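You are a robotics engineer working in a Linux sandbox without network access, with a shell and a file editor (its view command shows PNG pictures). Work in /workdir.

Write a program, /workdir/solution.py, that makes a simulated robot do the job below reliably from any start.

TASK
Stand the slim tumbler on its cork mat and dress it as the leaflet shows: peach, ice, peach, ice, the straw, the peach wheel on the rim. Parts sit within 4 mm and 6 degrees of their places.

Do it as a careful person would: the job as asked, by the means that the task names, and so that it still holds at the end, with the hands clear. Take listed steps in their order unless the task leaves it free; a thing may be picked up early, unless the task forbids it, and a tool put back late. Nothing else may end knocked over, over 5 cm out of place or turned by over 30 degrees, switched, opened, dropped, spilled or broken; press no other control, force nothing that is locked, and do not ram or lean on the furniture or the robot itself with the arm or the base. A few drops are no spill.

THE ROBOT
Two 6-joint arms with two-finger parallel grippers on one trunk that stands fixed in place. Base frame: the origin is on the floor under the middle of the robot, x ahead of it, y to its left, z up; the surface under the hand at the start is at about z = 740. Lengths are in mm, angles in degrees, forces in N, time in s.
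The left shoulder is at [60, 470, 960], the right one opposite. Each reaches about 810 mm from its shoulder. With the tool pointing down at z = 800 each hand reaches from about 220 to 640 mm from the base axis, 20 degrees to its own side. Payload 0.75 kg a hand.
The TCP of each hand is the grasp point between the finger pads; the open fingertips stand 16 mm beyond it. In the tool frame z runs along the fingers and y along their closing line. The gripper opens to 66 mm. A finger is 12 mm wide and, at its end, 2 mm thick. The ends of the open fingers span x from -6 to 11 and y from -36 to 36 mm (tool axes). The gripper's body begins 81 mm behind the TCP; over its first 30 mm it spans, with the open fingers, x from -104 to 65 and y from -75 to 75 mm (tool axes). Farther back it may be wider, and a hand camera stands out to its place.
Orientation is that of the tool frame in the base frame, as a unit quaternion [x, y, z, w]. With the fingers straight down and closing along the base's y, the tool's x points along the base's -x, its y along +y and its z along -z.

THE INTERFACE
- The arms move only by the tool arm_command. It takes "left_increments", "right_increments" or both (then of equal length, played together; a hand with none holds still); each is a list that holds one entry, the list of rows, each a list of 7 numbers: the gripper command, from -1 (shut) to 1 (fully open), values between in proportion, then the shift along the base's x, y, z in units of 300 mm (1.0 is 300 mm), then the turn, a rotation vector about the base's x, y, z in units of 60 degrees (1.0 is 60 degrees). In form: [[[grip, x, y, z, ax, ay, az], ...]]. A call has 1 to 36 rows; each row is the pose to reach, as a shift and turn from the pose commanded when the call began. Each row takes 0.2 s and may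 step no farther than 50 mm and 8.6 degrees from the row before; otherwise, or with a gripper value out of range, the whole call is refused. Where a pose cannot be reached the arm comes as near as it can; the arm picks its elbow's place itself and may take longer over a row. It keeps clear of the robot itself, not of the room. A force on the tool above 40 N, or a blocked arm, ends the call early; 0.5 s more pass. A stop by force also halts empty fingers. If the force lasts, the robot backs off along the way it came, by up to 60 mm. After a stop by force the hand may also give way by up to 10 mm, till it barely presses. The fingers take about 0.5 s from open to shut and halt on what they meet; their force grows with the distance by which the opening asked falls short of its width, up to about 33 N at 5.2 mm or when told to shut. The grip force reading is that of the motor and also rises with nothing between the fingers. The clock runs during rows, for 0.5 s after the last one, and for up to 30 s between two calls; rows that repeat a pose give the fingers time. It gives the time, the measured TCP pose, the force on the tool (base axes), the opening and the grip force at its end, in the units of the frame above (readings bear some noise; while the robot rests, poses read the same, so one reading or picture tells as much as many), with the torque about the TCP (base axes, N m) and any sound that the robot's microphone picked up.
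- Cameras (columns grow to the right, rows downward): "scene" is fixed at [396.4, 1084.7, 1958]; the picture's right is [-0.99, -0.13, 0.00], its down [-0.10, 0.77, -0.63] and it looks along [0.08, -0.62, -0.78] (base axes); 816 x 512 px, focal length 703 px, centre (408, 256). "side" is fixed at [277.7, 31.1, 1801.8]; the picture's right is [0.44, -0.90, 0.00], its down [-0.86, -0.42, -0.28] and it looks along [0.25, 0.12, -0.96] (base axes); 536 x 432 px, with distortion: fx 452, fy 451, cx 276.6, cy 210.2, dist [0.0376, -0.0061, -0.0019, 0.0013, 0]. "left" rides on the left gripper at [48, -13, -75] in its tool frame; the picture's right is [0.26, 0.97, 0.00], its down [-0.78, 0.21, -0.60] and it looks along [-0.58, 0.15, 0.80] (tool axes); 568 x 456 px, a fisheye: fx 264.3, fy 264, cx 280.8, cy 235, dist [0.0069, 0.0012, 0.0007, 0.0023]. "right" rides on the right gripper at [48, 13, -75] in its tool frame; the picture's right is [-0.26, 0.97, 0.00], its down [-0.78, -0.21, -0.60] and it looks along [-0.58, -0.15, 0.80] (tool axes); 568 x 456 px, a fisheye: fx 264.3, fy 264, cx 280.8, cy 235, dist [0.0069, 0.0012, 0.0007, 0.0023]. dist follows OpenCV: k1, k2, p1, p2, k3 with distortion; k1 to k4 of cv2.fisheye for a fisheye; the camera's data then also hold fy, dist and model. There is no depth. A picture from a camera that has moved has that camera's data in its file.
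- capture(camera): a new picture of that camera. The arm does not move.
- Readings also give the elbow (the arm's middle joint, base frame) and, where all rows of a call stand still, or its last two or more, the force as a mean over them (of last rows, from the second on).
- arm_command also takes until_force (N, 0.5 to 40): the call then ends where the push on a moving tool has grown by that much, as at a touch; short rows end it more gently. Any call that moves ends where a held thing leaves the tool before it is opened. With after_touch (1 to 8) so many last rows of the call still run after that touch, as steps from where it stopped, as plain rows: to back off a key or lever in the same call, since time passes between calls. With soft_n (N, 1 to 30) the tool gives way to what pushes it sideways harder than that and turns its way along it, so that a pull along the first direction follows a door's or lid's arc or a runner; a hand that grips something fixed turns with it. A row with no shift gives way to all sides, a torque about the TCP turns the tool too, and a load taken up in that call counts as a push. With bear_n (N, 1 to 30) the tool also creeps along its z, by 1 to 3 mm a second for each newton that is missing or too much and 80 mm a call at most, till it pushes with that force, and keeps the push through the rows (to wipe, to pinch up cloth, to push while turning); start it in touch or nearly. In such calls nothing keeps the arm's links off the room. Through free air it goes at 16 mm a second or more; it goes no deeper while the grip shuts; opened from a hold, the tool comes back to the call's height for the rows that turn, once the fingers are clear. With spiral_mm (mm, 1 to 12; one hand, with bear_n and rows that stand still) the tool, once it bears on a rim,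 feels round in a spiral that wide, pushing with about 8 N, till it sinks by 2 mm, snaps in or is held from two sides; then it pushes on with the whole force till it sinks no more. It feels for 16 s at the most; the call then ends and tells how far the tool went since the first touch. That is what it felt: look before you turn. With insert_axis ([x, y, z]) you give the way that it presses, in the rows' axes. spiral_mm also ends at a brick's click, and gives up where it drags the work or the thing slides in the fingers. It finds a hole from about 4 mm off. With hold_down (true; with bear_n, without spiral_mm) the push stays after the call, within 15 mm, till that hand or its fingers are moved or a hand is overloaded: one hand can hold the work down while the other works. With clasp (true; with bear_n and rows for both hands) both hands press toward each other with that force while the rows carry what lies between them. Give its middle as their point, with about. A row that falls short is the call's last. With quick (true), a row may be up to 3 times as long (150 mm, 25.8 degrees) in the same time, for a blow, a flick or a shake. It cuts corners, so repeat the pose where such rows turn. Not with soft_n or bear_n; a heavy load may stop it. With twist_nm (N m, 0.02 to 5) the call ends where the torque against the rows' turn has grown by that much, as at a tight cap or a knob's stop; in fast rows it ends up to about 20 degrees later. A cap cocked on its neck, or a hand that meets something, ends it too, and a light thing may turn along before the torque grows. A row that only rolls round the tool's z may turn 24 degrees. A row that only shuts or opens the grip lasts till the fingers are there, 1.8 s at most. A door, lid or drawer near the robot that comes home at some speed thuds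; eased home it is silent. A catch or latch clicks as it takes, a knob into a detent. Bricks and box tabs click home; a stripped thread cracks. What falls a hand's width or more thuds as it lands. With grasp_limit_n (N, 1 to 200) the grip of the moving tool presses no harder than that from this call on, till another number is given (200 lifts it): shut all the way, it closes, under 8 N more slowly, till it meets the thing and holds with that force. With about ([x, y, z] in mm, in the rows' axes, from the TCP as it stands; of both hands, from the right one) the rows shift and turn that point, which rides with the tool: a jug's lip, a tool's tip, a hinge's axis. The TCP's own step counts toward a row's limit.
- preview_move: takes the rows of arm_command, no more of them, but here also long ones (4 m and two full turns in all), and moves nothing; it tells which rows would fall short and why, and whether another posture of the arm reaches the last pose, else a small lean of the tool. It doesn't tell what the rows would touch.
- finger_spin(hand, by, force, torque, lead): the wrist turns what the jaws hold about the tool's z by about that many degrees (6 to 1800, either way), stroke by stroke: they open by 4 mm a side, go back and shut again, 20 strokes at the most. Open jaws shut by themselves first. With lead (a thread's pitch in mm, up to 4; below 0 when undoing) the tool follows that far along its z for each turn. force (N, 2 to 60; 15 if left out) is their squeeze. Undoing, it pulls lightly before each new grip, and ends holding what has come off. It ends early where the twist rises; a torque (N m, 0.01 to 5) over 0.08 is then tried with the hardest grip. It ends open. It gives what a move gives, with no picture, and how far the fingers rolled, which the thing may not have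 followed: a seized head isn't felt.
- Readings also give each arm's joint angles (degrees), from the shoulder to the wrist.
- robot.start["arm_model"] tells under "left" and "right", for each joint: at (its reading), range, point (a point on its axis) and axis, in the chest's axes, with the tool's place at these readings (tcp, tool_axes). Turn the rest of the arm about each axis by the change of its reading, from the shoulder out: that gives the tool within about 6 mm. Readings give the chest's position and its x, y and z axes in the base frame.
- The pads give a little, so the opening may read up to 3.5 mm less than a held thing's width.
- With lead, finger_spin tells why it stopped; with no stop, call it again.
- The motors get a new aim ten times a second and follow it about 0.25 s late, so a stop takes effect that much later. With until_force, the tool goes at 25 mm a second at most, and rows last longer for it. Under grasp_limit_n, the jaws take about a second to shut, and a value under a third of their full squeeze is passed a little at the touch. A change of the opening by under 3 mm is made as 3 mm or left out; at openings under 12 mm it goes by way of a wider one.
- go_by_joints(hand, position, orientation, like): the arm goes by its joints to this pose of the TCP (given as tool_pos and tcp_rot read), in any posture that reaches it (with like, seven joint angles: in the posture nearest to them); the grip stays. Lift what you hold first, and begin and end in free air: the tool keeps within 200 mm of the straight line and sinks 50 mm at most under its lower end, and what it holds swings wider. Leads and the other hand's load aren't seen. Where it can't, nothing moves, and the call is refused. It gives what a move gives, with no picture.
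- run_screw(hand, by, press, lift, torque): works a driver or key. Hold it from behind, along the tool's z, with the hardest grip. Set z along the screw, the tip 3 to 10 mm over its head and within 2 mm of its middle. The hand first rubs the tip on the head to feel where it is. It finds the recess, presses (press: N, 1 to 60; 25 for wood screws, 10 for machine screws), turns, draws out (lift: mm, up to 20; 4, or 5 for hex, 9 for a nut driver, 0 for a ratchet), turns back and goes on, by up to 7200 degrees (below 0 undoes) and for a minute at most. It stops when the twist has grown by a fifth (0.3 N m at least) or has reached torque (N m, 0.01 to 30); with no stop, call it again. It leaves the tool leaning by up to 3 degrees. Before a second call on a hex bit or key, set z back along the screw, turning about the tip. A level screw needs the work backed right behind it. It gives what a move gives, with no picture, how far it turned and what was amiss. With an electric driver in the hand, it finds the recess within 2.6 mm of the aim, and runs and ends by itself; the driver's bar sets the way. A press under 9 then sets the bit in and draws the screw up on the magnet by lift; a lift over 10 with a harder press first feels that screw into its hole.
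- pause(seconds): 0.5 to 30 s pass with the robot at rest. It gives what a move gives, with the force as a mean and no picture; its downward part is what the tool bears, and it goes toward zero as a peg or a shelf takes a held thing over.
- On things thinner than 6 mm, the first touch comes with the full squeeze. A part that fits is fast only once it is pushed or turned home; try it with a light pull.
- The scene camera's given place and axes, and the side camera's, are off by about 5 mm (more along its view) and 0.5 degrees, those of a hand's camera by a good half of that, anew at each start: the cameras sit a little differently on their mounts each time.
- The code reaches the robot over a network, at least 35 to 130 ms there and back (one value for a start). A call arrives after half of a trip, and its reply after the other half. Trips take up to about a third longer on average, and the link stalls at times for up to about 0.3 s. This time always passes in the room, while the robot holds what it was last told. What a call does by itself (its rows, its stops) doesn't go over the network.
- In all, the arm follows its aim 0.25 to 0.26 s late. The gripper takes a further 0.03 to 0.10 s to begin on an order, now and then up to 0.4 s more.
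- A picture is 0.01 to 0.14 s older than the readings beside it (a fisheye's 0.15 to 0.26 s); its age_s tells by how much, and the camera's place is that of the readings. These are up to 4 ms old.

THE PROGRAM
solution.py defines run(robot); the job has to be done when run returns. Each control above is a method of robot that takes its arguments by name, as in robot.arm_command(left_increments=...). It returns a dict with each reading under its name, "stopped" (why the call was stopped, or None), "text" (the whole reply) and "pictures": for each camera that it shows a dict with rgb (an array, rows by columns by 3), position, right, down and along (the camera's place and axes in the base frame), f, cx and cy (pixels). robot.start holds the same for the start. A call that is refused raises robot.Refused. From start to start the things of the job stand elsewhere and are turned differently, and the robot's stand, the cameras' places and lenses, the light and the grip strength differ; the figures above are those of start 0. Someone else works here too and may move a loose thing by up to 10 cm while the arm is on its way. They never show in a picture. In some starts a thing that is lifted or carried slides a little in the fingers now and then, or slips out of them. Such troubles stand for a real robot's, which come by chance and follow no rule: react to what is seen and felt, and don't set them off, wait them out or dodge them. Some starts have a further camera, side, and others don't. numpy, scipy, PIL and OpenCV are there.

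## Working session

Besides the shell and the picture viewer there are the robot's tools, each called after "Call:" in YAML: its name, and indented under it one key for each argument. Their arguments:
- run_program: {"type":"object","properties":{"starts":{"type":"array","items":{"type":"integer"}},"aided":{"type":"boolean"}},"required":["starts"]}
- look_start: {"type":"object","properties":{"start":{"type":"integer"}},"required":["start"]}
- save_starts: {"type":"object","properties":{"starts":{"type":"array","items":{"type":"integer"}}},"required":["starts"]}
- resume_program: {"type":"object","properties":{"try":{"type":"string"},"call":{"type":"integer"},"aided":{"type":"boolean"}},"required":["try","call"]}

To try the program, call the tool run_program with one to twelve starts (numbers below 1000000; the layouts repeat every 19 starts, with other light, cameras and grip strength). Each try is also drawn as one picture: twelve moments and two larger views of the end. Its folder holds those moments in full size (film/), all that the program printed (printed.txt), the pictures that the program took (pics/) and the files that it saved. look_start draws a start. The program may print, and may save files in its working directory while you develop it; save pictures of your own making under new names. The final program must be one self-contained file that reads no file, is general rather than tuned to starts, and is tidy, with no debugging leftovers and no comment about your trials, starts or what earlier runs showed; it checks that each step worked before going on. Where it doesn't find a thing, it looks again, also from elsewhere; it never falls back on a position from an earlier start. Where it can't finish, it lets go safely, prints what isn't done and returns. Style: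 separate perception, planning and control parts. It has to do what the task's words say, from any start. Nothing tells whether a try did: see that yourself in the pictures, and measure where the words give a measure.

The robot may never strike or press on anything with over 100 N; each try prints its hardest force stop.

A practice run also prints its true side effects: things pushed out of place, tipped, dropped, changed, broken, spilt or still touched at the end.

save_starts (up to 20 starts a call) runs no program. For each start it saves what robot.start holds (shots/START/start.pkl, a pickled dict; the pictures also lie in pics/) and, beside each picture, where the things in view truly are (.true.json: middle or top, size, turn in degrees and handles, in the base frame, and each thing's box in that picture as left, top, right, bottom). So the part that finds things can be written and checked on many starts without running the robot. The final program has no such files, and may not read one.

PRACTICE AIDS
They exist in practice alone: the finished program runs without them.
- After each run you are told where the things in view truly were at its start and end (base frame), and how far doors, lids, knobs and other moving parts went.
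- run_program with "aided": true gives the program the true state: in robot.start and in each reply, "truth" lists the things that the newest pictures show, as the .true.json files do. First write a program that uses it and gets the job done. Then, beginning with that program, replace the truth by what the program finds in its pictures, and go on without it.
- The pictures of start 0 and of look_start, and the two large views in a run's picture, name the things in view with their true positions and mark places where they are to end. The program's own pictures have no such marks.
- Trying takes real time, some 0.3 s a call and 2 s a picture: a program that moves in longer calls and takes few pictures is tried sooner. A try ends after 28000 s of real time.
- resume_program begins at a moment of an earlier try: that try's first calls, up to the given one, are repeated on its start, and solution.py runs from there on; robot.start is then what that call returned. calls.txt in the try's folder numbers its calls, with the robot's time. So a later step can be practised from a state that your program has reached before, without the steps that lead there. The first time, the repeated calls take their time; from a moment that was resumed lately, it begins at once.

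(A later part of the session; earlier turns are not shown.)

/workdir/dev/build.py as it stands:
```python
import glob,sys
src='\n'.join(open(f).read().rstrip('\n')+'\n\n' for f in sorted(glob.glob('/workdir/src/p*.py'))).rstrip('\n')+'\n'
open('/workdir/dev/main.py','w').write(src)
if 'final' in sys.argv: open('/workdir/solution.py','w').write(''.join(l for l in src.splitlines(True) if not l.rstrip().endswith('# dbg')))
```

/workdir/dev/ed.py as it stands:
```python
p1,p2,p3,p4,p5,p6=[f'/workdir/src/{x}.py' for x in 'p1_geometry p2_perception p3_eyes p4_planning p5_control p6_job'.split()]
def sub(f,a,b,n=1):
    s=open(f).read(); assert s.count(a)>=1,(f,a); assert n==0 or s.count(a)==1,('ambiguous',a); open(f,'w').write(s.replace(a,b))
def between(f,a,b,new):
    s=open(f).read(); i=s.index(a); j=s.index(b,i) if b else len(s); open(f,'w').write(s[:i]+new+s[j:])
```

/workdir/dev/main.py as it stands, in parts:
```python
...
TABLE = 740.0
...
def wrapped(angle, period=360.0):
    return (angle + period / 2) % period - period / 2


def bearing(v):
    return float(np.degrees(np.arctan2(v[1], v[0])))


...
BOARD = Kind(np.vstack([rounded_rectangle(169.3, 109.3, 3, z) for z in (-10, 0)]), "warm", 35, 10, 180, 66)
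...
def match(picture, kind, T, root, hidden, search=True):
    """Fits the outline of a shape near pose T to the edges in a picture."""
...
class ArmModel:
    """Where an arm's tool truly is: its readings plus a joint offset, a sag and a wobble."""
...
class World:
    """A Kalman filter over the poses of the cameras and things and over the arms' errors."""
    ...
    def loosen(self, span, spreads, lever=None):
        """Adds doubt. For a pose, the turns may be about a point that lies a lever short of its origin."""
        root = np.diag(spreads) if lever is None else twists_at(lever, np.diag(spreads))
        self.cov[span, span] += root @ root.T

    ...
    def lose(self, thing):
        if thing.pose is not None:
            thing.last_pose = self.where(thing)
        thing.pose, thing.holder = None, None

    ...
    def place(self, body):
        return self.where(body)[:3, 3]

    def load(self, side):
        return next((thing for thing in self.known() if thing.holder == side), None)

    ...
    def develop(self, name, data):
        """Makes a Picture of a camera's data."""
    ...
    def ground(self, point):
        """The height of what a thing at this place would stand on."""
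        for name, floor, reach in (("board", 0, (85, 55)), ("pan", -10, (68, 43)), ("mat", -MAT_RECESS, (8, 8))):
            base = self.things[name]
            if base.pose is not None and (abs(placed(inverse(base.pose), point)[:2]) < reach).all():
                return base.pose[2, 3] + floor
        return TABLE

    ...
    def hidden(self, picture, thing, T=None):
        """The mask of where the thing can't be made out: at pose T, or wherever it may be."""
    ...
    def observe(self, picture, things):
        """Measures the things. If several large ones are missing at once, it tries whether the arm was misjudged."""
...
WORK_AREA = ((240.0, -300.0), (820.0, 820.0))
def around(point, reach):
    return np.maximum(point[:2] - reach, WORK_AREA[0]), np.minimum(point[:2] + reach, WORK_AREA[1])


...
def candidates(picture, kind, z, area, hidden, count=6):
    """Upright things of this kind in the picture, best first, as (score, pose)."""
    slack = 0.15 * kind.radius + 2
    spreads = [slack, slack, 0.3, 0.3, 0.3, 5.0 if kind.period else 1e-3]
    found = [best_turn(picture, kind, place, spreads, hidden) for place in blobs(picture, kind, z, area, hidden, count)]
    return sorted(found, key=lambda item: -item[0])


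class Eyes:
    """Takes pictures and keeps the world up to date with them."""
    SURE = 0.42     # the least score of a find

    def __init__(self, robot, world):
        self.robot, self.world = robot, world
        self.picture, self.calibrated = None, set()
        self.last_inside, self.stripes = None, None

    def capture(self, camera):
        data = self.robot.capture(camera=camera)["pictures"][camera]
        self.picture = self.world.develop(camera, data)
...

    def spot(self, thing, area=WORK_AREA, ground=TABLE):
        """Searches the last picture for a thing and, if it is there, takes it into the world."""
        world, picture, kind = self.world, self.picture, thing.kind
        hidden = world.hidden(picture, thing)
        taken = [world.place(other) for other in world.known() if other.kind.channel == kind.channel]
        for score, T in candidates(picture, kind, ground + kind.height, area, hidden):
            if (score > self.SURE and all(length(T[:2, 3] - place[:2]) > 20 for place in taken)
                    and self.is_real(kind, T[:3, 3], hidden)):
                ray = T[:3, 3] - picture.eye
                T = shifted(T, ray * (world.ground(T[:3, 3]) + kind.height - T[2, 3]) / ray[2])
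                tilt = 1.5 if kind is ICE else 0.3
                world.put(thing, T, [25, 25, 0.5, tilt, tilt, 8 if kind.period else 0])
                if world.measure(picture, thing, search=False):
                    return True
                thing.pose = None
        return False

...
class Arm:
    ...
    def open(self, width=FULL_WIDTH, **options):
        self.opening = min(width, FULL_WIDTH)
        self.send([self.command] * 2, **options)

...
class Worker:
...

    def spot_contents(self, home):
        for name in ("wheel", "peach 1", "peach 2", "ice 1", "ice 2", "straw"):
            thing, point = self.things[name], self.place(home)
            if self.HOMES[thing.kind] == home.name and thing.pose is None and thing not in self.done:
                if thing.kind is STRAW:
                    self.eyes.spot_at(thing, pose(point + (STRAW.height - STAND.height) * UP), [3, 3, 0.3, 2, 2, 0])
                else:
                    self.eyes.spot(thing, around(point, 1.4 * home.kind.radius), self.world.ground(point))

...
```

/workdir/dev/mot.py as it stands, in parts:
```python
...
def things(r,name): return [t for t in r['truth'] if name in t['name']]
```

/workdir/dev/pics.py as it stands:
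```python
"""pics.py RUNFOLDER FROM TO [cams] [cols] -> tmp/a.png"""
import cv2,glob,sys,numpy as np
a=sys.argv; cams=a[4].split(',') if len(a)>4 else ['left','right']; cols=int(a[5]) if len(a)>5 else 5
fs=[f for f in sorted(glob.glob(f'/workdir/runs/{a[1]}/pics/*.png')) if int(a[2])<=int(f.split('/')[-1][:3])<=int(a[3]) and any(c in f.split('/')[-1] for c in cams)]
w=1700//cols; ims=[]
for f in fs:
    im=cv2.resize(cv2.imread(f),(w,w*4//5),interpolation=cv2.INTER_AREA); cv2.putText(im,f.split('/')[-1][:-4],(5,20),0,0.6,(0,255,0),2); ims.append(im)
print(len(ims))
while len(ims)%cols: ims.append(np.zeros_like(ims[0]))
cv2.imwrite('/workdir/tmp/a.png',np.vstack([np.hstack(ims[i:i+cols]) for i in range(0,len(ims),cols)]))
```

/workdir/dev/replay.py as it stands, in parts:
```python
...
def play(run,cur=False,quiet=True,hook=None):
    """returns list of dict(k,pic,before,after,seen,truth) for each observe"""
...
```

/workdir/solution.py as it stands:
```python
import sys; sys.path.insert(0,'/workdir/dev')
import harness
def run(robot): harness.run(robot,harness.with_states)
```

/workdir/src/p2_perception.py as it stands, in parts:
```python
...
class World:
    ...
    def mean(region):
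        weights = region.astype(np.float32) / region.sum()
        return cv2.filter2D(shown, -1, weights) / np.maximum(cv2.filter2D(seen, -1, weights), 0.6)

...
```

Call:
run_program:
  starts: [93,92,82]
  aided: true

```text
start 93: the program ran to its end; ended at 605 s after 463 calls; force stops 0; side effects: none; picture: runs/098_start93/film.png
truly, at the start (base frame, mm): rimmed cork mat middle [592.0, 258.0, 745.0], turned -116.0 degrees; slim sugared tumbler middle [490.0, 399.0, 820.0], turned -140.0 degrees; peach piece middle [500.0, 116.0, 764.0], turned -129.0 degrees; ice block middle [514.0, 605.0, 760.0], turned -83.0 degrees; peach piece middle [496.0, 49.0, 764.0], turned -149.0 degrees; ice block middle [512.0, 545.0, 760.0], turned -97.0 degrees; peach wheel middle [434.0, 31.0, 786.0], turned -141.0 degrees; striped straw middle [562.0, -190.0, 841.0], turned -134.0 degrees; garnish board middle [473.0, 62.0, 761.0], turned -141.0 degrees; wooden straw stand middle [561.0, -188.0, 765.0], turned -134.0 degrees; steel ice pan middle [515.0, 576.0, 746.0], turned -91.0 degrees
truly, at the end (base frame, mm): rimmed cork mat middle [592.0, 258.0, 745.0], turned -116.0 degrees; slim sugared tumbler middle [595.0, 257.0, 825.0], turned -154.0 degrees; peach piece middle [588.0, 260.0, 830.0], turned -108.0 degrees; ice block middle [589.0, 259.0, 861.0], turned 157.0 degrees; peach piece middle [596.0, 260.0, 773.0], turned -90.0 degrees; ice block middle [597.0, 252.0, 801.0], turned -170.0 degrees; peach wheel middle [568.0, 252.0, 909.0], turned -170.0 degrees; striped straw middle [616.0, 261.0, 854.0], turned -10.0 degrees; steel ice pan middle [515.0, 576.0, 746.0], turned -91.0 degrees; wooden straw stand middle [561.0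, -188.0, 765.0], turned -134.0 degrees; peach cube middle [349.0, -549.0, 753.0], turned -105.0 degrees; cocktail cherry middle [396.0, -561.0, 753.0], turned -78.0 degrees; square fruit dish middle [366.0, -579.0, 746.0], turned -105.0 degrees; peach cube middle [383.0, -609.0, 753.0], turned -87.0 degrees
[22] slid? glass 0 1.0 [11.4  0.  18.8 -0.2 -0.2  0.9]
calls 463 pics 121 cpu 35

start 92: the program ran to its end; ended at 690 s after 561 calls; force stops 0; side effects: none; picture: runs/098_start92/film.png
truly, at the start (base frame, mm): rimmed cork mat middle [563.0, 256.0, 745.0], turned -78.0 degrees; slim sugared tumbler middle [534.0, 423.0, 820.0], turned -75.0 degrees; peach piece middle [352.0, 108.0, 764.0], turned -56.0 degrees; ice block middle [624.0, 615.0, 760.0], turned -75.0 degrees; peach piece middle [415.0, 85.0, 764.0], turned -76.0 degrees; ice block middle [631.0, 556.0, 760.0], turned -89.0 degrees; peach wheel middle [415.0, 20.0, 786.0], turned -68.0 degrees; striped straw middle [513.0, -105.0, 841.0], turned -88.0 degrees; garnish board middle [396.0, 66.0, 761.0], turned -68.0 degrees; wooden straw stand middle [511.0, -104.0, 765.0], turned -88.0 degrees; steel ice pan middle [629.0, 587.0, 746.0], turned -83.0 degrees
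truly, at the end (base frame, mm): rimmed cork mat middle [563.0, 256.0, 745.0], turned -78.0 degrees; slim sugared tumbler middle [565.0, 256.0, 825.0], turned -92.0 degrees; peach piece middle [559.0, 257.0, 831.0], turned -148.0 degrees; ice block middle [562.0, 261.0, 862.0], turned -115.0 degrees; peach piece middle [568.0, 259.0, 773.0], turned 47.0 degrees; ice block middle [572.0, 257.0, 803.0], turned 173.0 degrees; peach wheel middle [560.0, 283.0, 909.0], turned -77.0 degrees; striped straw middle [570.0, 235.0, 854.0], turned -19.0 degrees; peach cube middle [349.0, -549.0, 753.0], turned -105.0 degrees; cocktail cherry middle [396.0, -561.0, 753.0], turned -78.0 degrees; wooden straw stand middle [510.0, -104.0, 765.0], turned -88.0 degrees; square fruit dish middle [366.0, -579.0, 746.0], turned -105.0 degrees; steel ice pan middle [629.0, 587.0, 746.0], turned -83.0 degrees; peach cube middle [383.0, -609.0, 753.0], turned -87.0 degrees
[45] Trying again, as the glass is not in the middle of its mat.
[79] Trying again, as the glass is not in the middle of its mat.
[118] Trying again, as the glass is not in the middle of its mat.
calls 561 pics 146 cpu 37

start 82: the program ran to its end; ended at 557 s after 427 calls; force stops 0; side effects: none; picture: runs/098_start82/film.png
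truly, at the start (base frame, mm): rimmed cork mat middle [566.0, 216.0, 745.0], turned -112.0 degrees; slim sugared tumbler middle [550.0, 397.0, 820.0], turned -82.0 degrees; peach piece middle [459.0, 159.0, 764.0], turned -124.0 degrees; ice block middle [576.0, 610.0, 760.0], turned -63.0 degrees; peach piece middle [461.0, 92.0, 764.0], turned -144.0 degrees; ice block middle [594.0, 554.0, 760.0], turned -77.0 degrees; peach wheel middle [401.0, 68.0, 786.0], turned -136.0 degrees; striped straw middle [375.0, -70.0, 841.0], turned -136.0 degrees; wooden straw stand middle [375.0, -67.0, 765.0], turned -136.0 degrees; garnish board middle [437.0, 103.0, 761.0], turned -136.0 degrees
truly, at the end (base frame, mm): rimmed cork mat middle [566.0, 216.0, 745.0], turned -112.0 degrees; slim sugared tumbler middle [566.0, 217.0, 825.0], turned -100.0 degrees; peach piece middle [571.0, 220.0, 832.0], turned -124.0 degrees; ice block middle [563.0, 214.0, 801.0], turned -127.0 degrees; peach piece middle [570.0, 213.0, 773.0], turned -167.0 degrees; ice block middle [562.0, 211.0, 862.0], turned -120.0 degrees; peach wheel middle [587.0, 202.0, 909.0], turned -36.0 degrees; striped straw middle [549.0, 229.0, 854.0], turned -63.0 degrees; peach cube middle [349.0, -549.0, 753.0], turned -105.0 degrees; cocktail cherry middle [396.0, -561.0, 753.0], turned -78.0 degrees; steel ice pan middle [586.0, 584.0, 746.0], turned -71.0 degrees; wooden straw stand middle [375.0, -67.0, 765.0], turned -136.0 degrees; square fruit dish middle [366.0, -579.0, 746.0], turned -105.0 degrees; peach cube middle [383.0, -609.0, 753.0], turned -87.0 degrees
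calls 427 pics 113 cpu 31
```

```bash
cd /workdir && cp dev/final_096.py solution.py; grep -h "released\|glass offset\|gone\|slid?" runs/098_start9[23]/dbg.txt runs/098_start82/dbg.txt | cut -c1-150; sed -n '/^def candidates/,/^def /p;/^def best_turn/,/^def \|^class /p' src/p2_perception.py; sed -n '/def channel/,/def compare/p' src/p2_perception.py
```

```text
[45] glass offset [ 1.8 -0.3 -0.3]
[79] glass offset [ 3.3 -1.  -0.3]
[118] glass offset [ 4.2 -1.4 -0.8]
[155] glass offset [ 2.4  0.5 -0.1]
[198] released peach 1 36.5 36.5
[243] released ice 1 42.0 42.3
[281] released peach 2 36.5 36.5
[319] released ice 2 42.0 41.6
[557] glass offset [ 2.2  0.5 -0.1]
[22] slid? glass 0 1.0 [11.4  0.  18.8 -0.2 -0.2  0.9]
[43] glass offset [ 1.  -0.9 -0.1]
[79] released peach 1 36.5 36.7
[131] released ice 1 42.0 41.9
[169] released peach 2 36.5 36.7
[211] released ice 2 42.0 42.2
[459] glass offset [ 2.7 -0.6 -0.4]
[44] glass offset [ 0.2 -0.  -0.5]
[79] released peach 1 36.5 36.7
[114] released ice 1 42.0 41.7
[151] released peach 2 36.5 36.5
[205] released ice 2 42.0 41.6
[423] glass offset [-0.4  1.5 -0.9]
def best_turn(picture, kind, place, spreads, hidden):
    """Fits a thing near a place, however it is turned. Returns a score and the pose."""
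    root, best = np.diag(spreads), (0.0, None)
    for yaw in np.arange(0, kind.period or 1, 22.5):
        T = pose(place, turn(yaw * UP))
        fit = match(picture, kind, T, root, hidden)
        if fit.visible > 0.45 and fit.contrast * fit.support > best[0]:
            best = (fit.contrast * fit.support, nudged(T, root @ fit.values))
    return best


def candidates(picture, kind, z, area, hidden, count=6):
def candidates(picture, kind, z, area, hidden, count=6):
    """Upright things of this kind in the picture, best first, as (score, pose)."""
    slack = 0.15 * kind.radius + 2
    spreads = [slack, slack, 0.3, 0.3, 0.3, 5.0 if kind.period else 1e-3]
    found = [best_turn(picture, kind, place, spreads, hidden) for place in blobs(picture, kind, z, area, hidden, count)]
    return sorted(found, key=lambda item: -item[0])

    def channel(self, name):
        if name not in self.channels:
            r, g, b = np.moveaxis(self.rgb, -1, 0)
            self.channels[name] = {
                "warm": lambda: r - b * self.TABLE_COLOUR[0] / self.TABLE_COLOUR[2],
                "cool": lambda: np.clip(55 - self.channel("warm"), 0, 55),
                "salmon": lambda: np.maximum(r - 1.55 * g + 0.59 * b, 0),
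                "pink": lambda: np.maximum(r - 2 * g + b, 0),
                "yellow": lambda: np.maximum((r + g) / 2 - b, 0),
                "dark": lambda: np.maximum(160 - self.rgb.max(2), 0),
                "rough": lambda: self.roughness((r + g + b) / 3),
            }[name]()
        return self.channels[name]

    def roughness(self, grey):
        """Patches of texture that stand out from the grain. Clear ice shows in no other way."""
        slope = np.hypot(cv2.Sobel(grey, -1, 1, 0), cv2.Sobel(grey, -1, 0, 1)) / 8
        grain = np.quantile(slope[self.blind == 0], 0.3)
        rough = np.clip(35 * (slope - 3 * grain - 0.5), 0, 90).astype(np.float32)
        return cv2.morphologyEx(rough, cv2.MORPH_CLOSE, cv2.getStructuringElement(cv2.MORPH_ELLIPSE, (9, 9)))

    def compare(self, earlier, points, earlier_points):
```

```bash
cd /workdir && python - <<'E'
import glob,re,numpy as np
pairs=[]
for f in sorted(glob.glob('runs/0[5-9]*/dbg.txt')):
    L=[l for l in open(f) if 'glass offset' in l or 'not in the middle' in l]
    o=lambda l:np.array(l.split('offset')[1].strip(' []\n').split(),float)[:2]
    for i in range(len(L)-2):
        if 'offset' in L[i] and 'middle' in L[i+1] and 'offset' in L[i+2]:
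            pairs.append((o(L[i]),o(L[i+2]))); print(f.split('/')[1],o(L[i]),o(L[i+2]))
a,b=map(np.array,zip(*pairs)); k=(a*b).sum()/(a*a).sum(); print(len(a),'gain',k,'rms',np.sqrt((b**2).sum(1).mean()),np.sqrt(((b-k*a)**2).sum(1).mean()))
E
sed -n '/def develop/,/def calibrate_mount/p;/^def blobs/,/^def best_turn/p' src/p2_perception.py; sed -n 14,46p src/p2_perception.py
```

```text
060_start26 [-0.9  2.2] [0.1 2.6]
060_start26 [0.1 2.6] [ 1. -1.]
065_start20 [-2.3 -0. ] [-1.3  0.1]
065_start36 [-2.1  2.1] [-2.   0.6]
065_start36 [-2.   0.6] [0.5 1.1]
068_start1 [-2.6  2.2] [ 1.  -0.1]
068_start10 [-1.   2.2] [1.8 0.3]
069_start12 [-0.   2.2] [1.4 0.2]
069_start4 [1.7 1.5] [-0.2  0.4]
069_start5 [ 0.9 -1.6] [-0.7 -0.7]
070_start2 [ 1.9 -1.3] [-1.3 -0. ]
078_start1 [-2.   0.7] [1.4 0.7]
078_start10 [2.4 0.5] [-0.8  1.2]
078_start12 [2.1 0.6] [1.7 0.4]
078_start4 [ 2.5 -0.8] [ 1.4 -0.2]
078_start7 [1.7 0.8] [-0.2 -0.6]
079_start12 [ 2.4 -0. ] [1.2 1.5]
082_start61 [ 2.1 -1.5] [ 0.7 -0.8]
088_start18 [ 1.  -2.3] [ 1.2 -1.2]
089_start18 [ 3.6 -1.7] [ 1.4 -0.1]
092_start1 [1.4 1.6] [ 1.6 -0.4]
092_start12 [1.9 1.2] [1.5 1.3]
092_start4 [1.8 0.2] [ 1.  -0.2]
094_start13 [ 2.2 -0.9] [ 1.7 -1.3]
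094_start13 [ 1.7 -1.3] [ 0.9 -1. ]
094_start2 [-1.1 -2.2] [ 0.2 -2.2]
094_start2 [ 0.2 -2.2] [-0.1 -1.3]
095_start7 [ 2.7 -2. ] [1.  0.6]
098_start92 [ 1.8 -0.3] [ 3.3 -1. ]
098_start92 [ 3.3 -1. ] [ 4.2 -1.4]
098_start92 [ 4.2 -1.4] [2.4 0.5]
31 gain 0.3814323607427056 rms 1.8376001179659267 1.5503643129491962
    def develop(self, name, data):
        """Makes a Picture of a camera's data."""
        picture = Picture(name, data)
        if name in SIDES:
            self.arms[name].reading = picture.pose @ inverse(self.told_mounts[name])
        picture.pose = self.where(self.cameras[name])
        picture.field = picture.blind.copy()
        if name in SIDES:
            self.cover_fingers(picture, picture.blind, name)
        self.gains[name] = picture.balance(self.gains.get(name, np.ones(3, np.float32)))
        return picture

    def cover_fingers(self, picture, mask, side):
        for sign, part in itertools.product((-1, 1), range(len(FINGER_CUTS) - 1)):
            picture.cover(mask, placed(self.tool(side), finger_part(self.arms[side].width, sign, part)), 3)

    def ground(self, point):
        """The height of what a thing at this place would stand on."""
        for name, floor, reach in (("board", 0, (85, 55)), ("pan", -10, (68, 43)), ("mat", -MAT_RECESS, (8, 8))):
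            base = self.things[name]
            if base.pose is not None and (abs(placed(inverse(base.pose), point)[:2]) < reach).all():
                return base.pose[2, 3] + floor
        return TABLE

    def inside(self, name, points):
        """Which of the points lie within the glass or the stand."""
        vessel = self.things[name]
        if vessel.pose is None:
            return np.zeros(len(points), bool)
        local = placed(inverse(self.where(vessel)), points)
        return (np.hypot(local[:, 0], local[:, 1]) < GLASS_BORE) & (local[:, 2] < vessel.kind.bulk[:, 2].max())

    def hidden(self, picture, thing, T=None):
        """The mask of where the thing can't be made out: at pose T, or wherever it may be."""
        mask, pan = picture.blind.copy(), self.things["pan"]
        for side in set(SIDES) - {picture.camera, thing.holder}:
            self.cover_fingers(picture, mask, side)
        if thing.kind is STRAW and T is not None:
            points = placed(T, STRAW.bulk)
            if self.inside("stand", points).any():
                picture.cover(mask, points[self.inside("stand", points)], 10)
            return mask
        if thing.kind in (GLASS, ICE):
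            mask |= picture.glare
        if thing.kind is ICE and pan.pose is not None:
            mask |= picture.region(placed(pan.pose, PAN.shape), 5) > picture.region(placed(pan.pose, PAN_FLOOR), 0)
        for other in self.known():
            at = self.where(other)
            nearer = T is None or length(at[:3, 3] - picture.eye) < length(T[:3, 3] - picture.eye)
            over_rim = T is not None and other.kind is GLASS and T[2, 3] > at[2, 3]
            if other is not thing and other.kind.tall and nearer and not over_rim:
                picture.cover(mask, placed(at, other.kind.bulk), 2)
            if other.kind is BOARD and thing.kind is ICE and T is None:     # the wheel's holder looks like ice
                picture.cover(mask, placed(at, np.vstack([BOARD.shape, BOARD.shape + 25 * UP])), 2)
        return mask

    def measure(self, picture, thing, hidden=None, search=True, part=None):
        """Fits a thing, or a part of it, to the picture and, if it fits, corrects the estimate.

        Returns True if it was seen, False if it is missing, and None if the picture does not tell.
        """
        camera = self.cameras[picture.camera]
        picture.pose, T = self.where(camera), self.where(thing)
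        H = self.sensitivity(thing, T[:3, 3]) - self.sensitivity(camera, T[:3, 3])
        variances, axes = np.linalg.eigh(H @ self.cov @ H.T)
        spreads = np.sqrt(np.maximum(variances, 1e-8))
        if thing.kind is STRAW and self.inside("glass", placed(T, STRAW.bulk)).any():
            if thing.holder is not None:
                return None
            part = STRAW_END
        hidden = self.hidden(picture, thing, T) if hidden is None else hidden
        fit = thing.fit = match(picture, part or thing.kind, T, axes * spreads, hidden, search)
        if fit.visible < 0.35 * thing.kind.share:
            return None
        if fit.values @ fit.values > 36:
            return None if part is STRAW_END else False
        if fit.support < 0.5:
            washed_out = thing.kind.channel == "warm" and picture.clipped_part(placed(T, thing.kind.shape)) > 0.4
            return None if part is STRAW_END or washed_out or fit.contrast > thing.kind.faint else False
        gain = self.cov @ H.T @ axes / spreads
        self.correct(gain @ fit.values)
        self.cov -= gain @ (np.eye(6) - fit.covariance) @ gain.T
        picture.pose = self.where(camera)
        if thing.kind is STRAW and picture.scale_at(placed(T, -STRAW_TIP)) > 1.2:
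            self.measure_top(picture, thing, hidden)
        return True

    def measure_top(self, picture, straw, hidden):
        """Corrects the estimate by where the straw's top shows, of which its outline tells little."""
        camera, T = self.cameras[picture.camera], self.where(straw)
        top, axis = placed(T, -STRAW_TIP), T[:3, 2]
        beyond = picture.straw_end(top, axis, hidden)
        if beyond is not None:
            ray = unit(top - picture.eye)
            sideways = axis - (axis @ ray) * ray
            h = unit(sideways) @ (self.sensitivity(straw, top) - self.sensitivity(camera, top))[:3]
            variance = h @ self.cov @ h + ((1 + 8 / picture.scale_at(top) ** 2) * length(sideways)) ** 2 + 0.1
            offset, gain = beyond * length(sideways), self.cov @ h / variance
            print("  end", picture.camera, 1, beyond, round(offset, 1), round(variance ** 0.5, 1))  # dbg
            if offset ** 2 < 16 * variance:
                self.correct(gain * offset)
                self.cov -= np.outer(gain, gain) * variance
                picture.pose = self.where(camera)

    def observe(self, picture, things):
        """Measures the things. If several large ones are missing at once, it tries whether the arm was misjudged."""
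        def count(seen, verdict):
            return sum(seen[thing] is verdict for thing in large)

        large = [thing for thing in things if thing.kind in (MAT, BOARD, PAN, STAND)]
        before = self.snapshot()
        seen = self.measure_all(picture, things)
        if picture.camera in SIDES and count(seen, False) > 1:
            arm, after = self.arms[picture.camera], self.snapshot()
            self.restore(*before)
            self.forget(arm.span, ArmModel.SPREADS)
            arm.errors[:] = 0
            large.sort(key=lambda thing: length(self.place(thing) - picture.eye))
            anew = self.measure_all(picture, large + [thing for thing in things if thing not in large])
            print("arm misjudged?", picture.camera, count(seen, True), count(anew, True))  # dbg
            if count(anew, True) > count(seen, True) + 1:
                return anew
            self.restore(*after)
            picture.pose = self.where(self.cameras[picture.camera])
        return seen

    def measure_all(self, picture, things):
        """Measures the things in turn. A large correction is refined in a second pass."""
        prior, before = self.cov.copy(), self.where(self.cameras[picture.camera])
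        seen = {thing: self.measure(picture, thing) for thing in things}
        if length(twist_between(before, picture.pose)[3:]) > 0.8:
            self.cov = prior
            for thing in sorted(things, key=lambda thing: not seen[thing]):
                seen[thing] = self.measure(picture, thing, search=not seen[thing])
        return seen

    def measure_foot(self, picture):
        """Measures the glass by where its foot hides the mat."""
        glass, mat = self.things["glass"], self.things["mat"]
        on_mat = cv2.erode(picture.region(placed(mat.pose, MAT.shape), 0), np.ones((9, 9)))
        core = picture.region(placed(self.where(glass), np.vstack([ring(25, 22 - GLASS_HEIGHT), ring(25, 0)])), 0)
        return self.measure(picture, glass, picture.blind | 1 - on_mat | core, part=FOOT)

    def calibrate_mount(self, picture):
def blobs(picture, kind, z, area, hidden, count):
    """The likeliest places at height z for a blob of this kind."""
    cell = 2.0
    grid = np.stack(np.meshgrid(*(np.arange(a - 80, b + 80, cell) for a, b in zip(*area)), [z], indexing="ij"), -1)
    grid = grid[:, :, 0]
    uv = picture.pixels(grid).astype(np.float32)
    seen = (nearest(hidden, uv) == 0).astype(np.float32)
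    shown = cv2.remap(picture.shown(kind), uv[..., 0], uv[..., 1], cv2.INTER_LINEAR) * seen
    r = np.hypot(*np.meshgrid(*[np.arange(-60, 61) * cell] * 2)) / kind.radius
    inside, outside = (abs(r - 0.95) < 0.15, abs(r - 1.5) < 0.2) if kind is GLASS else (r < 0.9, abs(r - 1.4) < 0.25)

    def mean(region):
        weights = region.astype(np.float32) / region.sum()
        return cv2.filter2D(shown, -1, weights) / np.maximum(cv2.filter2D(seen, -1, weights), 0.6)

    score = mean(inside) - mean(outside)
    score[((grid[..., :2] < area[0]) | (grid[..., :2] > area[1])).any(-1)] = 0
    places = []
    while len(places) < count and score.max() > 0.08:
        places.append(grid[np.unravel_index(score.argmax(), score.shape)])
        score[np.linalg.norm(grid - places[-1], axis=-1) < kind.radius] = 0
    return places


def best_turn(picture, kind, place, spreads, hidden):
@dataclass(eq=False)
class Kind:
    """What a thing looks like: a convex shape that stands out in one colour channel."""
    shape: np.ndarray
    channel: str
    level: float            # the channel's usual step at the outline
    height: float = 0.0     # of its origin over what it stands on
    period: float = 0.0     # the turn about its z after which it looks the same; 0 if round
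    radius: float = 0.0     # of the blob that it makes, seen from above
    tall: bool = False      # whether it may hide other things
    share: float = 1.0      # the part of the outline that shows in the channel
    lumps: float = 0.1      # how far the true outline strays from the shape
    faint: float = 0.35     # the contrast under which the thing is taken to be missing
    bulk: np.ndarray = None     # points all over it, where the shape alone won't do

    def __post_init__(self):
        self.bulk = self.shape if self.bulk is None else self.bulk


MAT = Kind(np.vstack([ring(46.9, -11), ring(48.7, -1.5), ring(47.3, 0)]), "warm", 35, 11, 0, 48)
GLASS = Kind(np.vstack([ring(r, z) for r, z in [(29.6, -18.2), (30, -2.2), (29.4, -0.6), (27.8, 0)]]),
             "salmon", 27, GLASS_HEIGHT, 0, 29, True, faint=0.17,
             bulk=np.vstack([ring(GLASS_RADIUS, z, 24) for z in np.linspace(-GLASS_HEIGHT, 0, 9)]))
FOOT = Kind(np.vstack([ring(GLASS_RADIUS, z - GLASS_HEIGHT) for z in (0, 35)]), "cool", 35)  # the glass's, on the mat
BOARD = Kind(np.vstack([rounded_rectangle(169.3, 109.3, 3, z) for z in (-10, 0)]), "warm", 35, 10, 180, 66)
PAN = Kind(np.vstack([rounded_rectangle(142, 91.5, 12, -0.7), rounded_rectangle(120, 70, 11, -12)]),
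           "warm", 25, 12, 180, 55)
PAN_FLOOR = rounded_rectangle(120, 70, 10, -10)
STAND = Kind(rounded_cube(50, 1), "warm", 35, 25, 90, 30, True)
PEACH = Kind(rounded_cube(PEACH_SIDE, 2.2), "yellow", 70, 14.4, 90, 17, True)
ICE = Kind(rounded_cube(ICE_SIDE, 6), "rough", 60, 17.5, 90, 19, True, lumps=0.5)
WHEEL = Kind(np.vstack([ring(WHEEL_RADIUS, s * WHEEL_THICKNESS / 2)[:, [0, 2, 1]] for s in (-1, 1)]),
             "yellow", 70, 36, 180, 17, True)
```

```bash
cd /workdir/dev && cat > wh92.py <<'E'
from replay import *
import json,cv2
m,S,log=play('98/92')
for i,s in enumerate(S):
    if s['after'].things['wheel'].pose is not None and (i==0 or S[i-1]['after'].things['wheel'].pose is None): print('known from',s['k'])
    if i and s['after'].things['wheel'].pose is None and S[i-1]['after'].things['wheel'].pose is not None: print('lost at',s['k'])
print([ (s['k'],s['seen'].get('wheel'),round(s['after'].things['wheel'].fit.support,2),round(s['after'].things['wheel'].fit.contrast,2)) for s in S if s['seen'].get('wheel') is not None][:40])
i=max(i for i,s in enumerate(S) if s['k']<490 and s['after'].things['wheel'].holder is None and s['after'].things['straw'].holder is None)
W=S[i]['after']; print(S[i]['k'])
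kinds={k:v for k,v in vars(m).items() if isinstance(v,m.Kind)}
import pickle; pickle.dump((W,kinds),open('/workdir/tmp/w92.pkl','wb'))
E
timeout 500 python wh92.py 2>&1 | tail; sed -n '/^def match/,/^def blobs/p' ../src/p2_perception.py; sed -n '/def shown/,/def /p;/def balance/,/def channel/p' ../src/p2_perception.py
```

```text
known from 486
[(486, True, np.float64(0.74), 0.44), (505, True, np.float64(0.99), 0.59), (511, True, np.float64(0.81), 0.58), (515, True, np.float64(0.85), 0.55), (521, True, np.float64(0.89), 0.61), (523, True, np.float64(0.76), 0.42), (528, True, np.float64(0.74), 0.45), (532, True, np.float64(0.8), 0.51), (538, True, np.float64(0.79), 0.48), (541, True, np.float64(0.82), 0.49), (544, True, np.float64(0.7), 0.47), (550, True, np.float64(0.71), 0.4), (552, True, np.float64(0.93), 0.65), (553, True, np.float64(0.93), 0.66), (555, True, np.float64(0.89), 0.61), (557, True, np.float64(0.88), 0.54), (561, True, np.float64(0.89), 0.77)]
486
def match(picture, kind, T, root, hidden, search=True):
    """Fits the outline of a shape near pose T to the edges in a picture."""
    values = coarse_match(picture, kind, T, root, hidden) if search else np.zeros(6)
    channel = picture.shown(kind) * 1.5 * kind.level if kind is MAT else picture.channel(kind.channel)
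    scale = picture.scale_at(T[:3, 3])
    growth, drift, noise = 0.4 + 0.15 * scale, 0.15 + 0.1 * scale, 0.7 + kind.lumps * scale
    for reach in (6, 4, 3, 2.5, 2.5):
        moved = nudged(T, root @ values)
        outline = Outline(picture, placed(moved, kind.shape))
        seen = outline.in_sight(hidden)
        if seen.sum() < 8:
            return Match(values, np.eye(6))
        offsets, steps = outline.edges(channel, reach)
        good = seen & (steps > 0.3 * kind.level)
        if kind.share < 1:      # stripes don't show where the ends are
            heights = placed(inverse(moved), outline.points)[:, 2]
            good &= (heights > kind.shape[:, 2].min() + 0.01) & (heights < kind.shape[:, 2].max() - 0.01)
        rows = np.einsum("pi,pij->pj", outline.normals, outline.motion(moved[:3, 3])) @ root
        A = np.c_[rows, np.full(len(rows), growth), drift * outline.normals][good]
        wanted = (offsets + rows @ values)[good]
        unknowns = np.r_[values, 0, 0, 0]
        for softness in (reach, reach / 2, 1.0):
            weights = 1 / (1 + ((wanted - A @ unknowns) / (softness * noise)) ** 2) / noise ** 2
            covariance = np.linalg.inv((A.T * weights) @ A + np.eye(9))
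            unknowns = covariance @ (A.T * weights) @ wanted
        values = unknowns[:6]
    support = (abs(wanted - A @ unknowns) < 1.5 * noise).sum() / seen.sum() / kind.share
    contrast = outline.contrast(picture.shown(kind), hidden, 0.0, 2.0) / kind.share
    return Match(values, covariance[:6, :6], seen.mean(), support, float(contrast))


# ======================================================================================
# Perception: the estimate of the world
# ======================================================================================

class Body:
    """A camera or a thing. Its pose is in the base frame, or in the tool frame of its holder."""

    def __init__(self, name, kind, span):
        self.name, self.kind, self.span = name, kind, span
        self.pose, self.holder, self.fit = None, None, None
        self.last_pose = None       # where it was when it went missing


class ArmModel:
    """Where an arm's tool truly is: its readings plus a joint offset, a sag and a wobble."""
    OFFSET = np.array([1.5, 1.5, 1.5, 2.5, 2.5, 2.5])
    SAG = np.array([0.0, 0.5, 0.5, 0.7, 0.7, 0.0])
    WOBBLE = np.array([0.04, 0.06, 0.06, 0.12, 0.12, 0.12])
    SPREADS = np.r_[OFFSET, SAG, WOBBLE]

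    def __init__(self, start, side, span):
        self.side, self.span = side, span
        self.kinematics = Kinematics(start, side)
        self.errors = np.zeros(18)
        self.read(start)

    def read(self, reply):
        rotation = Rotation.from_quat(reply[self.side + "_tcp_rot"]).as_matrix()
        self.reading = pose(reply[self.side + "_tool_pos"], rotation)
        self.joints = np.array(reply[self.side + "_joint angles"])[Kinematics.JOINTS]
        self.width, self.squeeze = reply[self.side + "_grip_width"], reply[self.side + "_finger_force"]

    def error_terms(self):
        T, J, points = self.kinematics.forward(self.joints)
        levers = np.cross(placed(T, [0, 0, -100]) - points, -UP)
        return np.hstack([np.eye(6), np.diag((levers * J[3:].T).sum(1) / 500), np.eye(6)])

    def true_joints(self):
        return self.joints + self.error_terms() @ self.errors

    def tool(self):
        """The tool's true pose, and its twist per unit of each error."""
        true, J, _ = self.kinematics.forward(self.true_joints())
        return true @ inverse(self.kinematics.forward(self.joints)[0]) @ self.reading, J @ self.error_terms()


class World:
    """A Kalman filter over the poses of the cameras and things and over the arms' errors."""
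    THINGS = {"mat": MAT, "glass": GLASS, "board": BOARD, "pan": PAN, "stand": STAND, "peach 1": PEACH,
              "peach 2": PEACH, "wheel": WHEEL, "ice 1": ICE, "ice 2": ICE, "straw": STRAW}

    def __init__(self, start):
        self.cov = np.zeros((0, 0))
        self.arms = {side: ArmModel(start, side, self.add_unknowns(ArmModel.SPREADS)) for side in SIDES}
        self.cameras, self.told_mounts, self.gains = {}, {}, {}
        for name, data in start["pictures"].items():
            camera = self.cameras[name] = Body(name, None, self.add_unknowns(np.zeros(6)))
            told = Picture(name, data).pose
            if name in SIDES:
                self.told_mounts[name] = inverse(self.arms[name].reading) @ told
                self.put(camera, self.told_mounts[name], [3, 3, 3, 0.25, 0.25, 0.25], name)
            else:
                self.put(camera, told, [6, 6, 7, 0.5, 0.5, 0.5])
        self.things = {name: Body(name, kind, self.add_unknowns(np.zeros(6))) for name, kind in self.THINGS.items()}

    def add_unknowns(self, spreads):
        span = slice(len(self.cov), len(self.cov) + len(spreads))
        self.cov = np.pad(self.cov, (0, len(spreads)))
        self.loosen(span, spreads)
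        return span

    def loosen(self, span, spreads, lever=None):
        """Adds doubt. For a pose, the turns may be about a point that lies a lever short of its origin."""
        root = np.diag(spreads) if lever is None else twists_at(lever, np.diag(spreads))
        self.cov[span, span] += root @ root.T

    def loosen_along(self, load, shift):
        """Adds doubt that a held thing may have slid by a shift, which is given in the base frame."""
        twist = np.r_[shift @ self.tool(load.holder)[:3, :3], 0, 0, 0]
        self.cov[load.span, load.span] += np.outer(twist, twist)

    def forget(self, span, spreads):
        self.cov[span], self.cov[:, span] = 0, 0
        self.loosen(span, spreads)

    def put(self, body, T, spreads, holder=None):
        """Starts a body's estimate anew."""
        body.pose, body.holder = T, holder
        self.forget(body.span, spreads)

    def snapshot(self):
        bodies = [*self.cameras.values(), *self.things.values()]
        return (self.cov.copy(), {arm: arm.errors.copy() for arm in self.arms.values()},
                {body: (body.pose, body.fit) for body in bodies})

    def restore(self, cov, errors, bodies):
        self.cov = cov
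        for arm in errors:
            arm.errors = errors[arm]
        for body in bodies:
            body.pose, body.fit = bodies[body]

    def lose(self, thing):
        if thing.pose is not None:
            thing.last_pose = self.where(thing)
        thing.pose, thing.holder = None, None

    def known(self):
        return [thing for thing in self.things.values() if thing.pose is not None]

    def tool(self, side):
        return self.arms[side].tool()[0]

    def where(self, body):
        if body.pose is None:
            raise Trouble(f"the {body.name} has gone")
        return body.pose if body.holder is None else self.tool(body.holder) @ body.pose

    def place(self, body):
        return self.where(body)[:3, 3]

    def load(self, side):
        return next((thing for thing in self.known() if thing.holder == side), None)

    def read(self, reply):
        """Takes new readings. The farther an arm has moved, the less is known of its wobble."""
        for arm in self.arms.values():
            before = arm.joints
            arm.read(reply)
            kept = np.exp(-length(arm.joints - before) / 25 - 0.02)
            wobble = slice(arm.span.stop - 6, arm.span.stop)
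            arm.errors[12:] *= kept
            self.cov[wobble] *= kept
            self.cov[:, wobble] *= kept
            self.loosen(wobble, ArmModel.WOBBLE * np.sqrt(1 - kept ** 2))

    def sensitivity(self, body, point):
        """The body's twist about a point for a unit of each unknown."""
        G = np.zeros((6, len(self.cov)))
        axes = np.eye(3)
        if body.holder is not None:
            arm = self.arms[body.holder]
            tool, J = arm.tool()
            G[:, arm.span], axes = twists_at(point - tool[:3, 3], J), tool[:3, :3]
        if body.span is not None:
            G[:, body.span] = twists_at(point - self.where(body)[:3, 3], np.kron(np.eye(2), axes))
        return G

    def correct(self, change):
        for arm in self.arms.values():
            arm.errors += change[arm.span]
        for body in [*self.cameras.values(), *self.known()]:
            body.pose = nudged(body.pose, change[body.span])

    def develop(self, name, data):
        """Makes a Picture of a camera's data."""
        picture = Picture(name, data)
        if name in SIDES:
            self.arms[name].reading = picture.pose @ inverse(self.told_mounts[name])
        picture.pose = self.where(self.cameras[name])
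        picture.field = picture.blind.copy()
        if name in SIDES:
            self.cover_fingers(picture, picture.blind, name)
        self.gains[name] = picture.balance(self.gains.get(name, np.ones(3, np.float32)))
        return picture

    def cover_fingers(self, picture, mask, side):
        for sign, part in itertools.product((-1, 1), range(len(FINGER_CUTS) - 1)):
            picture.cover(mask, placed(self.tool(side), finger_part(self.arms[side].width, sign, part)), 3)

    def ground(self, point):
        """The height of what a thing at this place would stand on."""
        for name, floor, reach in (("board", 0, (85, 55)), ("pan", -10, (68, 43)), ("mat", -MAT_RECESS, (8, 8))):
            base = self.things[name]
            if base.pose is not None and (abs(placed(inverse(base.pose), point)[:2]) < reach).all():
                return base.pose[2, 3] + floor
        return TABLE

    def inside(self, name, points):
        """Which of the points lie within the glass or the stand."""
        vessel = self.things[name]
        if vessel.pose is None:
            return np.zeros(len(points), bool)
        local = placed(inverse(self.where(vessel)), points)
        return (np.hypot(local[:, 0], local[:, 1]) < GLASS_BORE) & (local[:, 2] < vessel.kind.bulk[:, 2].max())

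    def hidden(self, picture, thing, T=None):
        """The mask of where the thing can't be made out: at pose T, or wherever it may be."""
        mask, pan = picture.blind.copy(), self.things["pan"]
        for side in set(SIDES) - {picture.camera, thing.holder}:
            self.cover_fingers(picture, mask, side)
        if thing.kind is STRAW and T is not None:
            points = placed(T, STRAW.bulk)
            if self.inside("stand", points).any():
                picture.cover(mask, points[self.inside("stand", points)], 10)
            return mask
        if thing.kind in (GLASS, ICE):
            mask |= picture.glare
        if thing.kind is ICE and pan.pose is not None:
            mask |= picture.region(placed(pan.pose, PAN.shape), 5) > picture.region(placed(pan.pose, PAN_FLOOR), 0)
        for other in self.known():
            at = self.where(other)
            nearer = T is None or length(at[:3, 3] - picture.eye) < length(T[:3, 3] - picture.eye)
            over_rim = T is not None and other.kind is GLASS and T[2, 3] > at[2, 3]
            if other is not thing and other.kind.tall and nearer and not over_rim:
                picture.cover(mask, placed(at, other.kind.bulk), 2)
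            if other.kind is BOARD and thing.kind is ICE and T is None:     # the wheel's holder looks like ice
                picture.cover(mask, placed(at, np.vstack([BOARD.shape, BOARD.shape + 25 * UP])), 2)
        return mask

    def measure(self, picture, thing, hidden=None, search=True, part=None):
        """Fits a thing, or a part of it, to the picture and, if it fits, corrects the estimate.

        Returns True if it was seen, False if it is missing, and None if the picture does not tell.
        """
        camera = self.cameras[picture.camera]
        picture.pose, T = self.where(camera), self.where(thing)
        H = self.sensitivity(thing, T[:3, 3]) - self.sensitivity(camera, T[:3, 3])
        variances, axes = np.linalg.eigh(H @ self.cov @ H.T)
        spreads = np.sqrt(np.maximum(variances, 1e-8))
        if thing.kind is STRAW and self.inside("glass", placed(T, STRAW.bulk)).any():
            if thing.holder is not None:
                return None
            part = STRAW_END
        hidden = self.hidden(picture, thing, T) if hidden is None else hidden
        fit = thing.fit = match(picture, part or thing.kind, T, axes * spreads, hidden, search)
        if fit.visible < 0.35 * thing.kind.share:
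            return None
        if fit.values @ fit.values > 36:
            return None if part is STRAW_END else False
        if fit.support < 0.5:
            washed_out = thing.kind.channel == "warm" and picture.clipped_part(placed(T, thing.kind.shape)) > 0.4
            return None if part is STRAW_END or washed_out or fit.contrast > thing.kind.faint else False
        gain = self.cov @ H.T @ axes / spreads
        self.correct(gain @ fit.values)
        self.cov -= gain @ (np.eye(6) - fit.covariance) @ gain.T
        picture.pose = self.where(camera)
        if thing.kind is STRAW and picture.scale_at(placed(T, -STRAW_TIP)) > 1.2:
            self.measure_top(picture, thing, hidden)
        return True

    def measure_top(self, picture, straw, hidden):
        """Corrects the estimate by where the straw's top shows, of which its outline tells little."""
        camera, T = self.cameras[picture.camera], self.where(straw)
        top, axis = placed(T, -STRAW_TIP), T[:3, 2]
        beyond = picture.straw_end(top, axis, hidden)
        if beyond is not None:
            ray = unit(top - picture.eye)
            sideways = axis - (axis @ ray) * ray
            h = unit(sideways) @ (self.sensitivity(straw, top) - self.sensitivity(camera, top))[:3]
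            variance = h @ self.cov @ h + ((1 + 8 / picture.scale_at(top) ** 2) * length(sideways)) ** 2 + 0.1
            offset, gain = beyond * length(sideways), self.cov @ h / variance
            print("  end", picture.camera, 1, beyond, round(offset, 1), round(variance ** 0.5, 1))  # dbg
            if offset ** 2 < 16 * variance:
                self.correct(gain * offset)
                self.cov -= np.outer(gain, gain) * variance
                picture.pose = self.where(camera)

    def observe(self, picture, things):
        """Measures the things. If several large ones are missing at once, it tries whether the arm was misjudged."""
        def count(seen, verdict):
            return sum(seen[thing] is verdict for thing in large)

        large = [thing for thing in things if thing.kind in (MAT, BOARD, PAN, STAND)]
        before = self.snapshot()
        seen = self.measure_all(picture, things)
        if picture.camera in SIDES and count(seen, False) > 1:
            arm, after = self.arms[picture.camera], self.snapshot()
            self.restore(*before)
            self.forget(arm.span, ArmModel.SPREADS)
            arm.errors[:] = 0
            large.sort(key=lambda thing: length(self.place(thing) - picture.eye))
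            anew = self.measure_all(picture, large + [thing for thing in things if thing not in large])
            print("arm misjudged?", picture.camera, count(seen, True), count(anew, True))  # dbg
            if count(anew, True) > count(seen, True) + 1:
                return anew
            self.restore(*after)
            picture.pose = self.where(self.cameras[picture.camera])
        return seen

    def measure_all(self, picture, things):
        """Measures the things in turn. A large correction is refined in a second pass."""
        prior, before = self.cov.copy(), self.where(self.cameras[picture.camera])
        seen = {thing: self.measure(picture, thing) for thing in things}
        if length(twist_between(before, picture.pose)[3:]) > 0.8:
            self.cov = prior
            for thing in sorted(things, key=lambda thing: not seen[thing]):
                seen[thing] = self.measure(picture, thing, search=not seen[thing])
        return seen

    def measure_foot(self, picture):
        """Measures the glass by where its foot hides the mat."""
        glass, mat = self.things["glass"], self.things["mat"]
        on_mat = cv2.erode(picture.region(placed(mat.pose, MAT.shape), 0), np.ones((9, 9)))
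        core = picture.region(placed(self.where(glass), np.vstack([ring(25, 22 - GLASS_HEIGHT), ring(25, 0)])), 0)
        return self.measure(picture, glass, picture.blind | 1 - on_mat | core, part=FOOT)

    def calibrate_mount(self, picture):
        """Finds how a hand's camera sits from where it shows the fingertips."""
        side = picture.camera
        width = self.arms[side].width
        prior = self.cov.copy()
        for search, sign in itertools.product((True, False), (-1, 1)):
            if sign < 0:
                self.cov = prior.copy()
            tip = Body("fingertip", Kind(finger_part(width, sign, 0), "dark", 60), None)
            tip.pose, tip.holder = np.eye(4), side
            hidden = picture.field.copy()
            picture.pose = self.where(self.cameras[side])
            picture.cover(hidden, placed(self.tool(side), finger_part(width, sign, 1)), 2)
            if not self.measure(picture, tip, hidden, search):
                return False
        return True


# ======================================================================================
# Perception: searching
# ======================================================================================

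WORK_AREA = ((240.0, -300.0), (820.0, 820.0))


def around(point, reach):
    return np.maximum(point[:2] - reach, WORK_AREA[0]), np.minimum(point[:2] + reach, WORK_AREA[1])


def blobs(picture, kind, z, area, hidden, count):
    def balance(self, gain):
        """Scales the colours to give the table its own. The given gain serves if too little of it shows."""
        grid = np.stack(np.meshgrid(np.arange(380, 760, 8), np.arange(-220, 660, 8), [TABLE]), -1).reshape(-1, 3)
        uv = self.pixels(grid)
        colours = nearest(self.rgb, uv)[nearest(self.blind, uv) == 0]
        colours = colours[colours[:, 2] > max(60, 0.6 * np.median(colours[:, 2]))] if len(colours) else colours
        if len(colours) > 150:
            blueness = colours[:, 2] / (colours[:, 0] + 1)
            gain = self.TABLE_COLOUR / np.median(colours[blueness >= np.quantile(blueness, 0.35)], axis=0)
        self.rgb = self.rgb * gain
        return gain

    def channel(self, name):
    def shown(self, kind):
        """How much each pixel looks like a thing of this kind, from 0 to 1."""
        return np.clip(self.channel(kind.channel) / (1.5 * kind.level), 0, 1)

    def cover(self, mask, points, margin):
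```

```bash
cd /workdir/dev && cat > wh92b.py <<'E'
import sys,pickle,json,cv2,copy,numpy as np
sys.path.insert(0,'/workdir/dev')
import main as m
m.print=lambda *a,**k:None
W0,kinds=pickle.load(open('/workdir/tmp/w92.pkl','rb'))
for t in W0.things.values(): t.kind=m.World.THINGS[t.name]
for n in (475,477,479,505,507,509,484,503):
    W=copy.deepcopy(W0,{id(t.kind):t.kind for t in W0.things.values()}); wheel=W.things['wheel']; true=W.place(wheel); W.lose(wheel)
    f=f'/workdir/runs/096_start92/pics/{n}_left'; d=json.load(open(f+'.json')); d['rgb']=cv2.imread(f+'.png')[...,::-1].copy()
    arm=W.arms['left']; W.loosen(arm.span,m.ArmModel.SPREADS*0.2)
    p=W.develop('left',d); seen=W.observe(p,[W.things[k] for k in('board','stand','mat','glass')])
    b=W.place(W.things['board']); hid=W.hidden(p,wheel)
    out=[]
    for s,T in m.candidates(p,m.WHEEL,W.ground(b)+36,m.around(b,1.4*66),hid)[:3]:
        if T is not None:
            fit=m.match(p,m.WHEEL,T,np.diag([2,2,.3,.3,.3,3]),hid); out.append((round(s,2),round(fit.contrast,2),round(fit.support,2),(T[:2,3]-true[:2]).round().tolist(),round(m.wrapped(m.bearing(T[:3,0])+68,180))))
    print(n,seen[W.things['board']],*out)
E
python wh92b.py 2>&1 | sed 's/np.float64//g'
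```

```text
475 True ((0.23), 0.33, (0.71), [-0.0, 0.0], 2) ((0.23), 0.33, (0.71), [0.0, 0.0], 1) ((0.18), 0.32, (0.62), [16.0, -30.0], 15)
477 True ((0.33), 0.41, (0.76), [-0.0, -2.0], 1) ((0.31), 0.41, (0.76), [-1.0, -1.0], 1) ((0.3), 0.42, (0.7), [-12.0, -4.0], -1)
479 True ((0.38), 0.39, (0.96), [-0.0, -1.0], 0) ((0.37), 0.39, (0.93), [-0.0, 0.0], 0) ((0.36), 0.39, (0.96), [-1.0, 1.0], 1)
505 True ((0.25), 0.34, (0.71), [-0.0, 0.0], 1) ((0.25), 0.35, (0.71), [-0.0, 0.0], 0) ((0.25), 0.35, (0.71), [0.0, -0.0], 1)
507 True ((0.3), 0.46, (0.66), [-10.0, -4.0], 3) ((0.3), 0.46, (0.66), [-11.0, -4.0], 0) ((0.3), 0.43, (0.7), [-0.0, -1.0], 1)
509 True ((0.43), 0.44, (1.0), [-0.0, 0.0], 1) ((0.42), 0.44, (0.96), [-0.0, -1.0], 0) ((0.4), 0.43, (1.0), [-1.0, 1.0], 1)
484 True ((0.38), 0.38, (1.0), [1.0, -0.0], 1) ((0.19), 0.27, (0.72), [9.0, -21.0], 1) ((0.08), 0.18, (0.49), [-9.0, 22.0], 1)
503 True ((0.35), 0.41, (0.8), [0.0, 0.0], 0) ((0.35), 0.41, (0.86), [1.0, -1.0], 2) ((0.32), 0.4, (0.8), [0.0, -1.0], 1)
```

```bash
cd /workdir && python - <<'E'
import sys; sys.path.insert(0,'dev')
from ed import *
sub(p3,'''    SURE = 0.42     # the least score of a find
''','''    SURE, LIKELY = 0.42, 0.28       # the least scores of a find
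''')
sub(p3,'''    def spot(self, thing, area=WORK_AREA, ground=TABLE):''','''    def spot(self, thing, area=WORK_AREA, ground=TABLE, least=SURE):''')
sub(p3,'''(score > self.SURE and''','''(score > least and''')
sub(p6,'''    def spot_contents(self, home):
        for name in''','''    def spot_contents(self, home):
        """Bright light pales the fruit. A pale find will do for the last one on the board, or if all else fails."""
        pale = home.kind is BOARD and (self.things["peach 2"] in self.done or self.attempt > 2)
        least = Eyes.LIKELY if pale else Eyes.SURE
        for name in''')
sub(p6,'''around(point, 1.4 * home.kind.radius), self.world.ground(point))''','''around(point, 1.4 * home.kind.radius), self.world.ground(point), least)''')
E
python dev/build.py; ls runs/096_start82/pics | grep png | grep right | tr '\n' ' '
```

```text
000_right.png 235_right.png 237_right.png 239_right.png 242_right.png 245_right.png 247_right.png 249_right.png 257_right.png 260_right.png 266_right.png 271_right.png 274_right.png 276_right.png 278_right.png 280_right.png 
```

```bash
cd /workdir && python dev/pics.py 096_start82 230 282 right 5
```

```text
15
```

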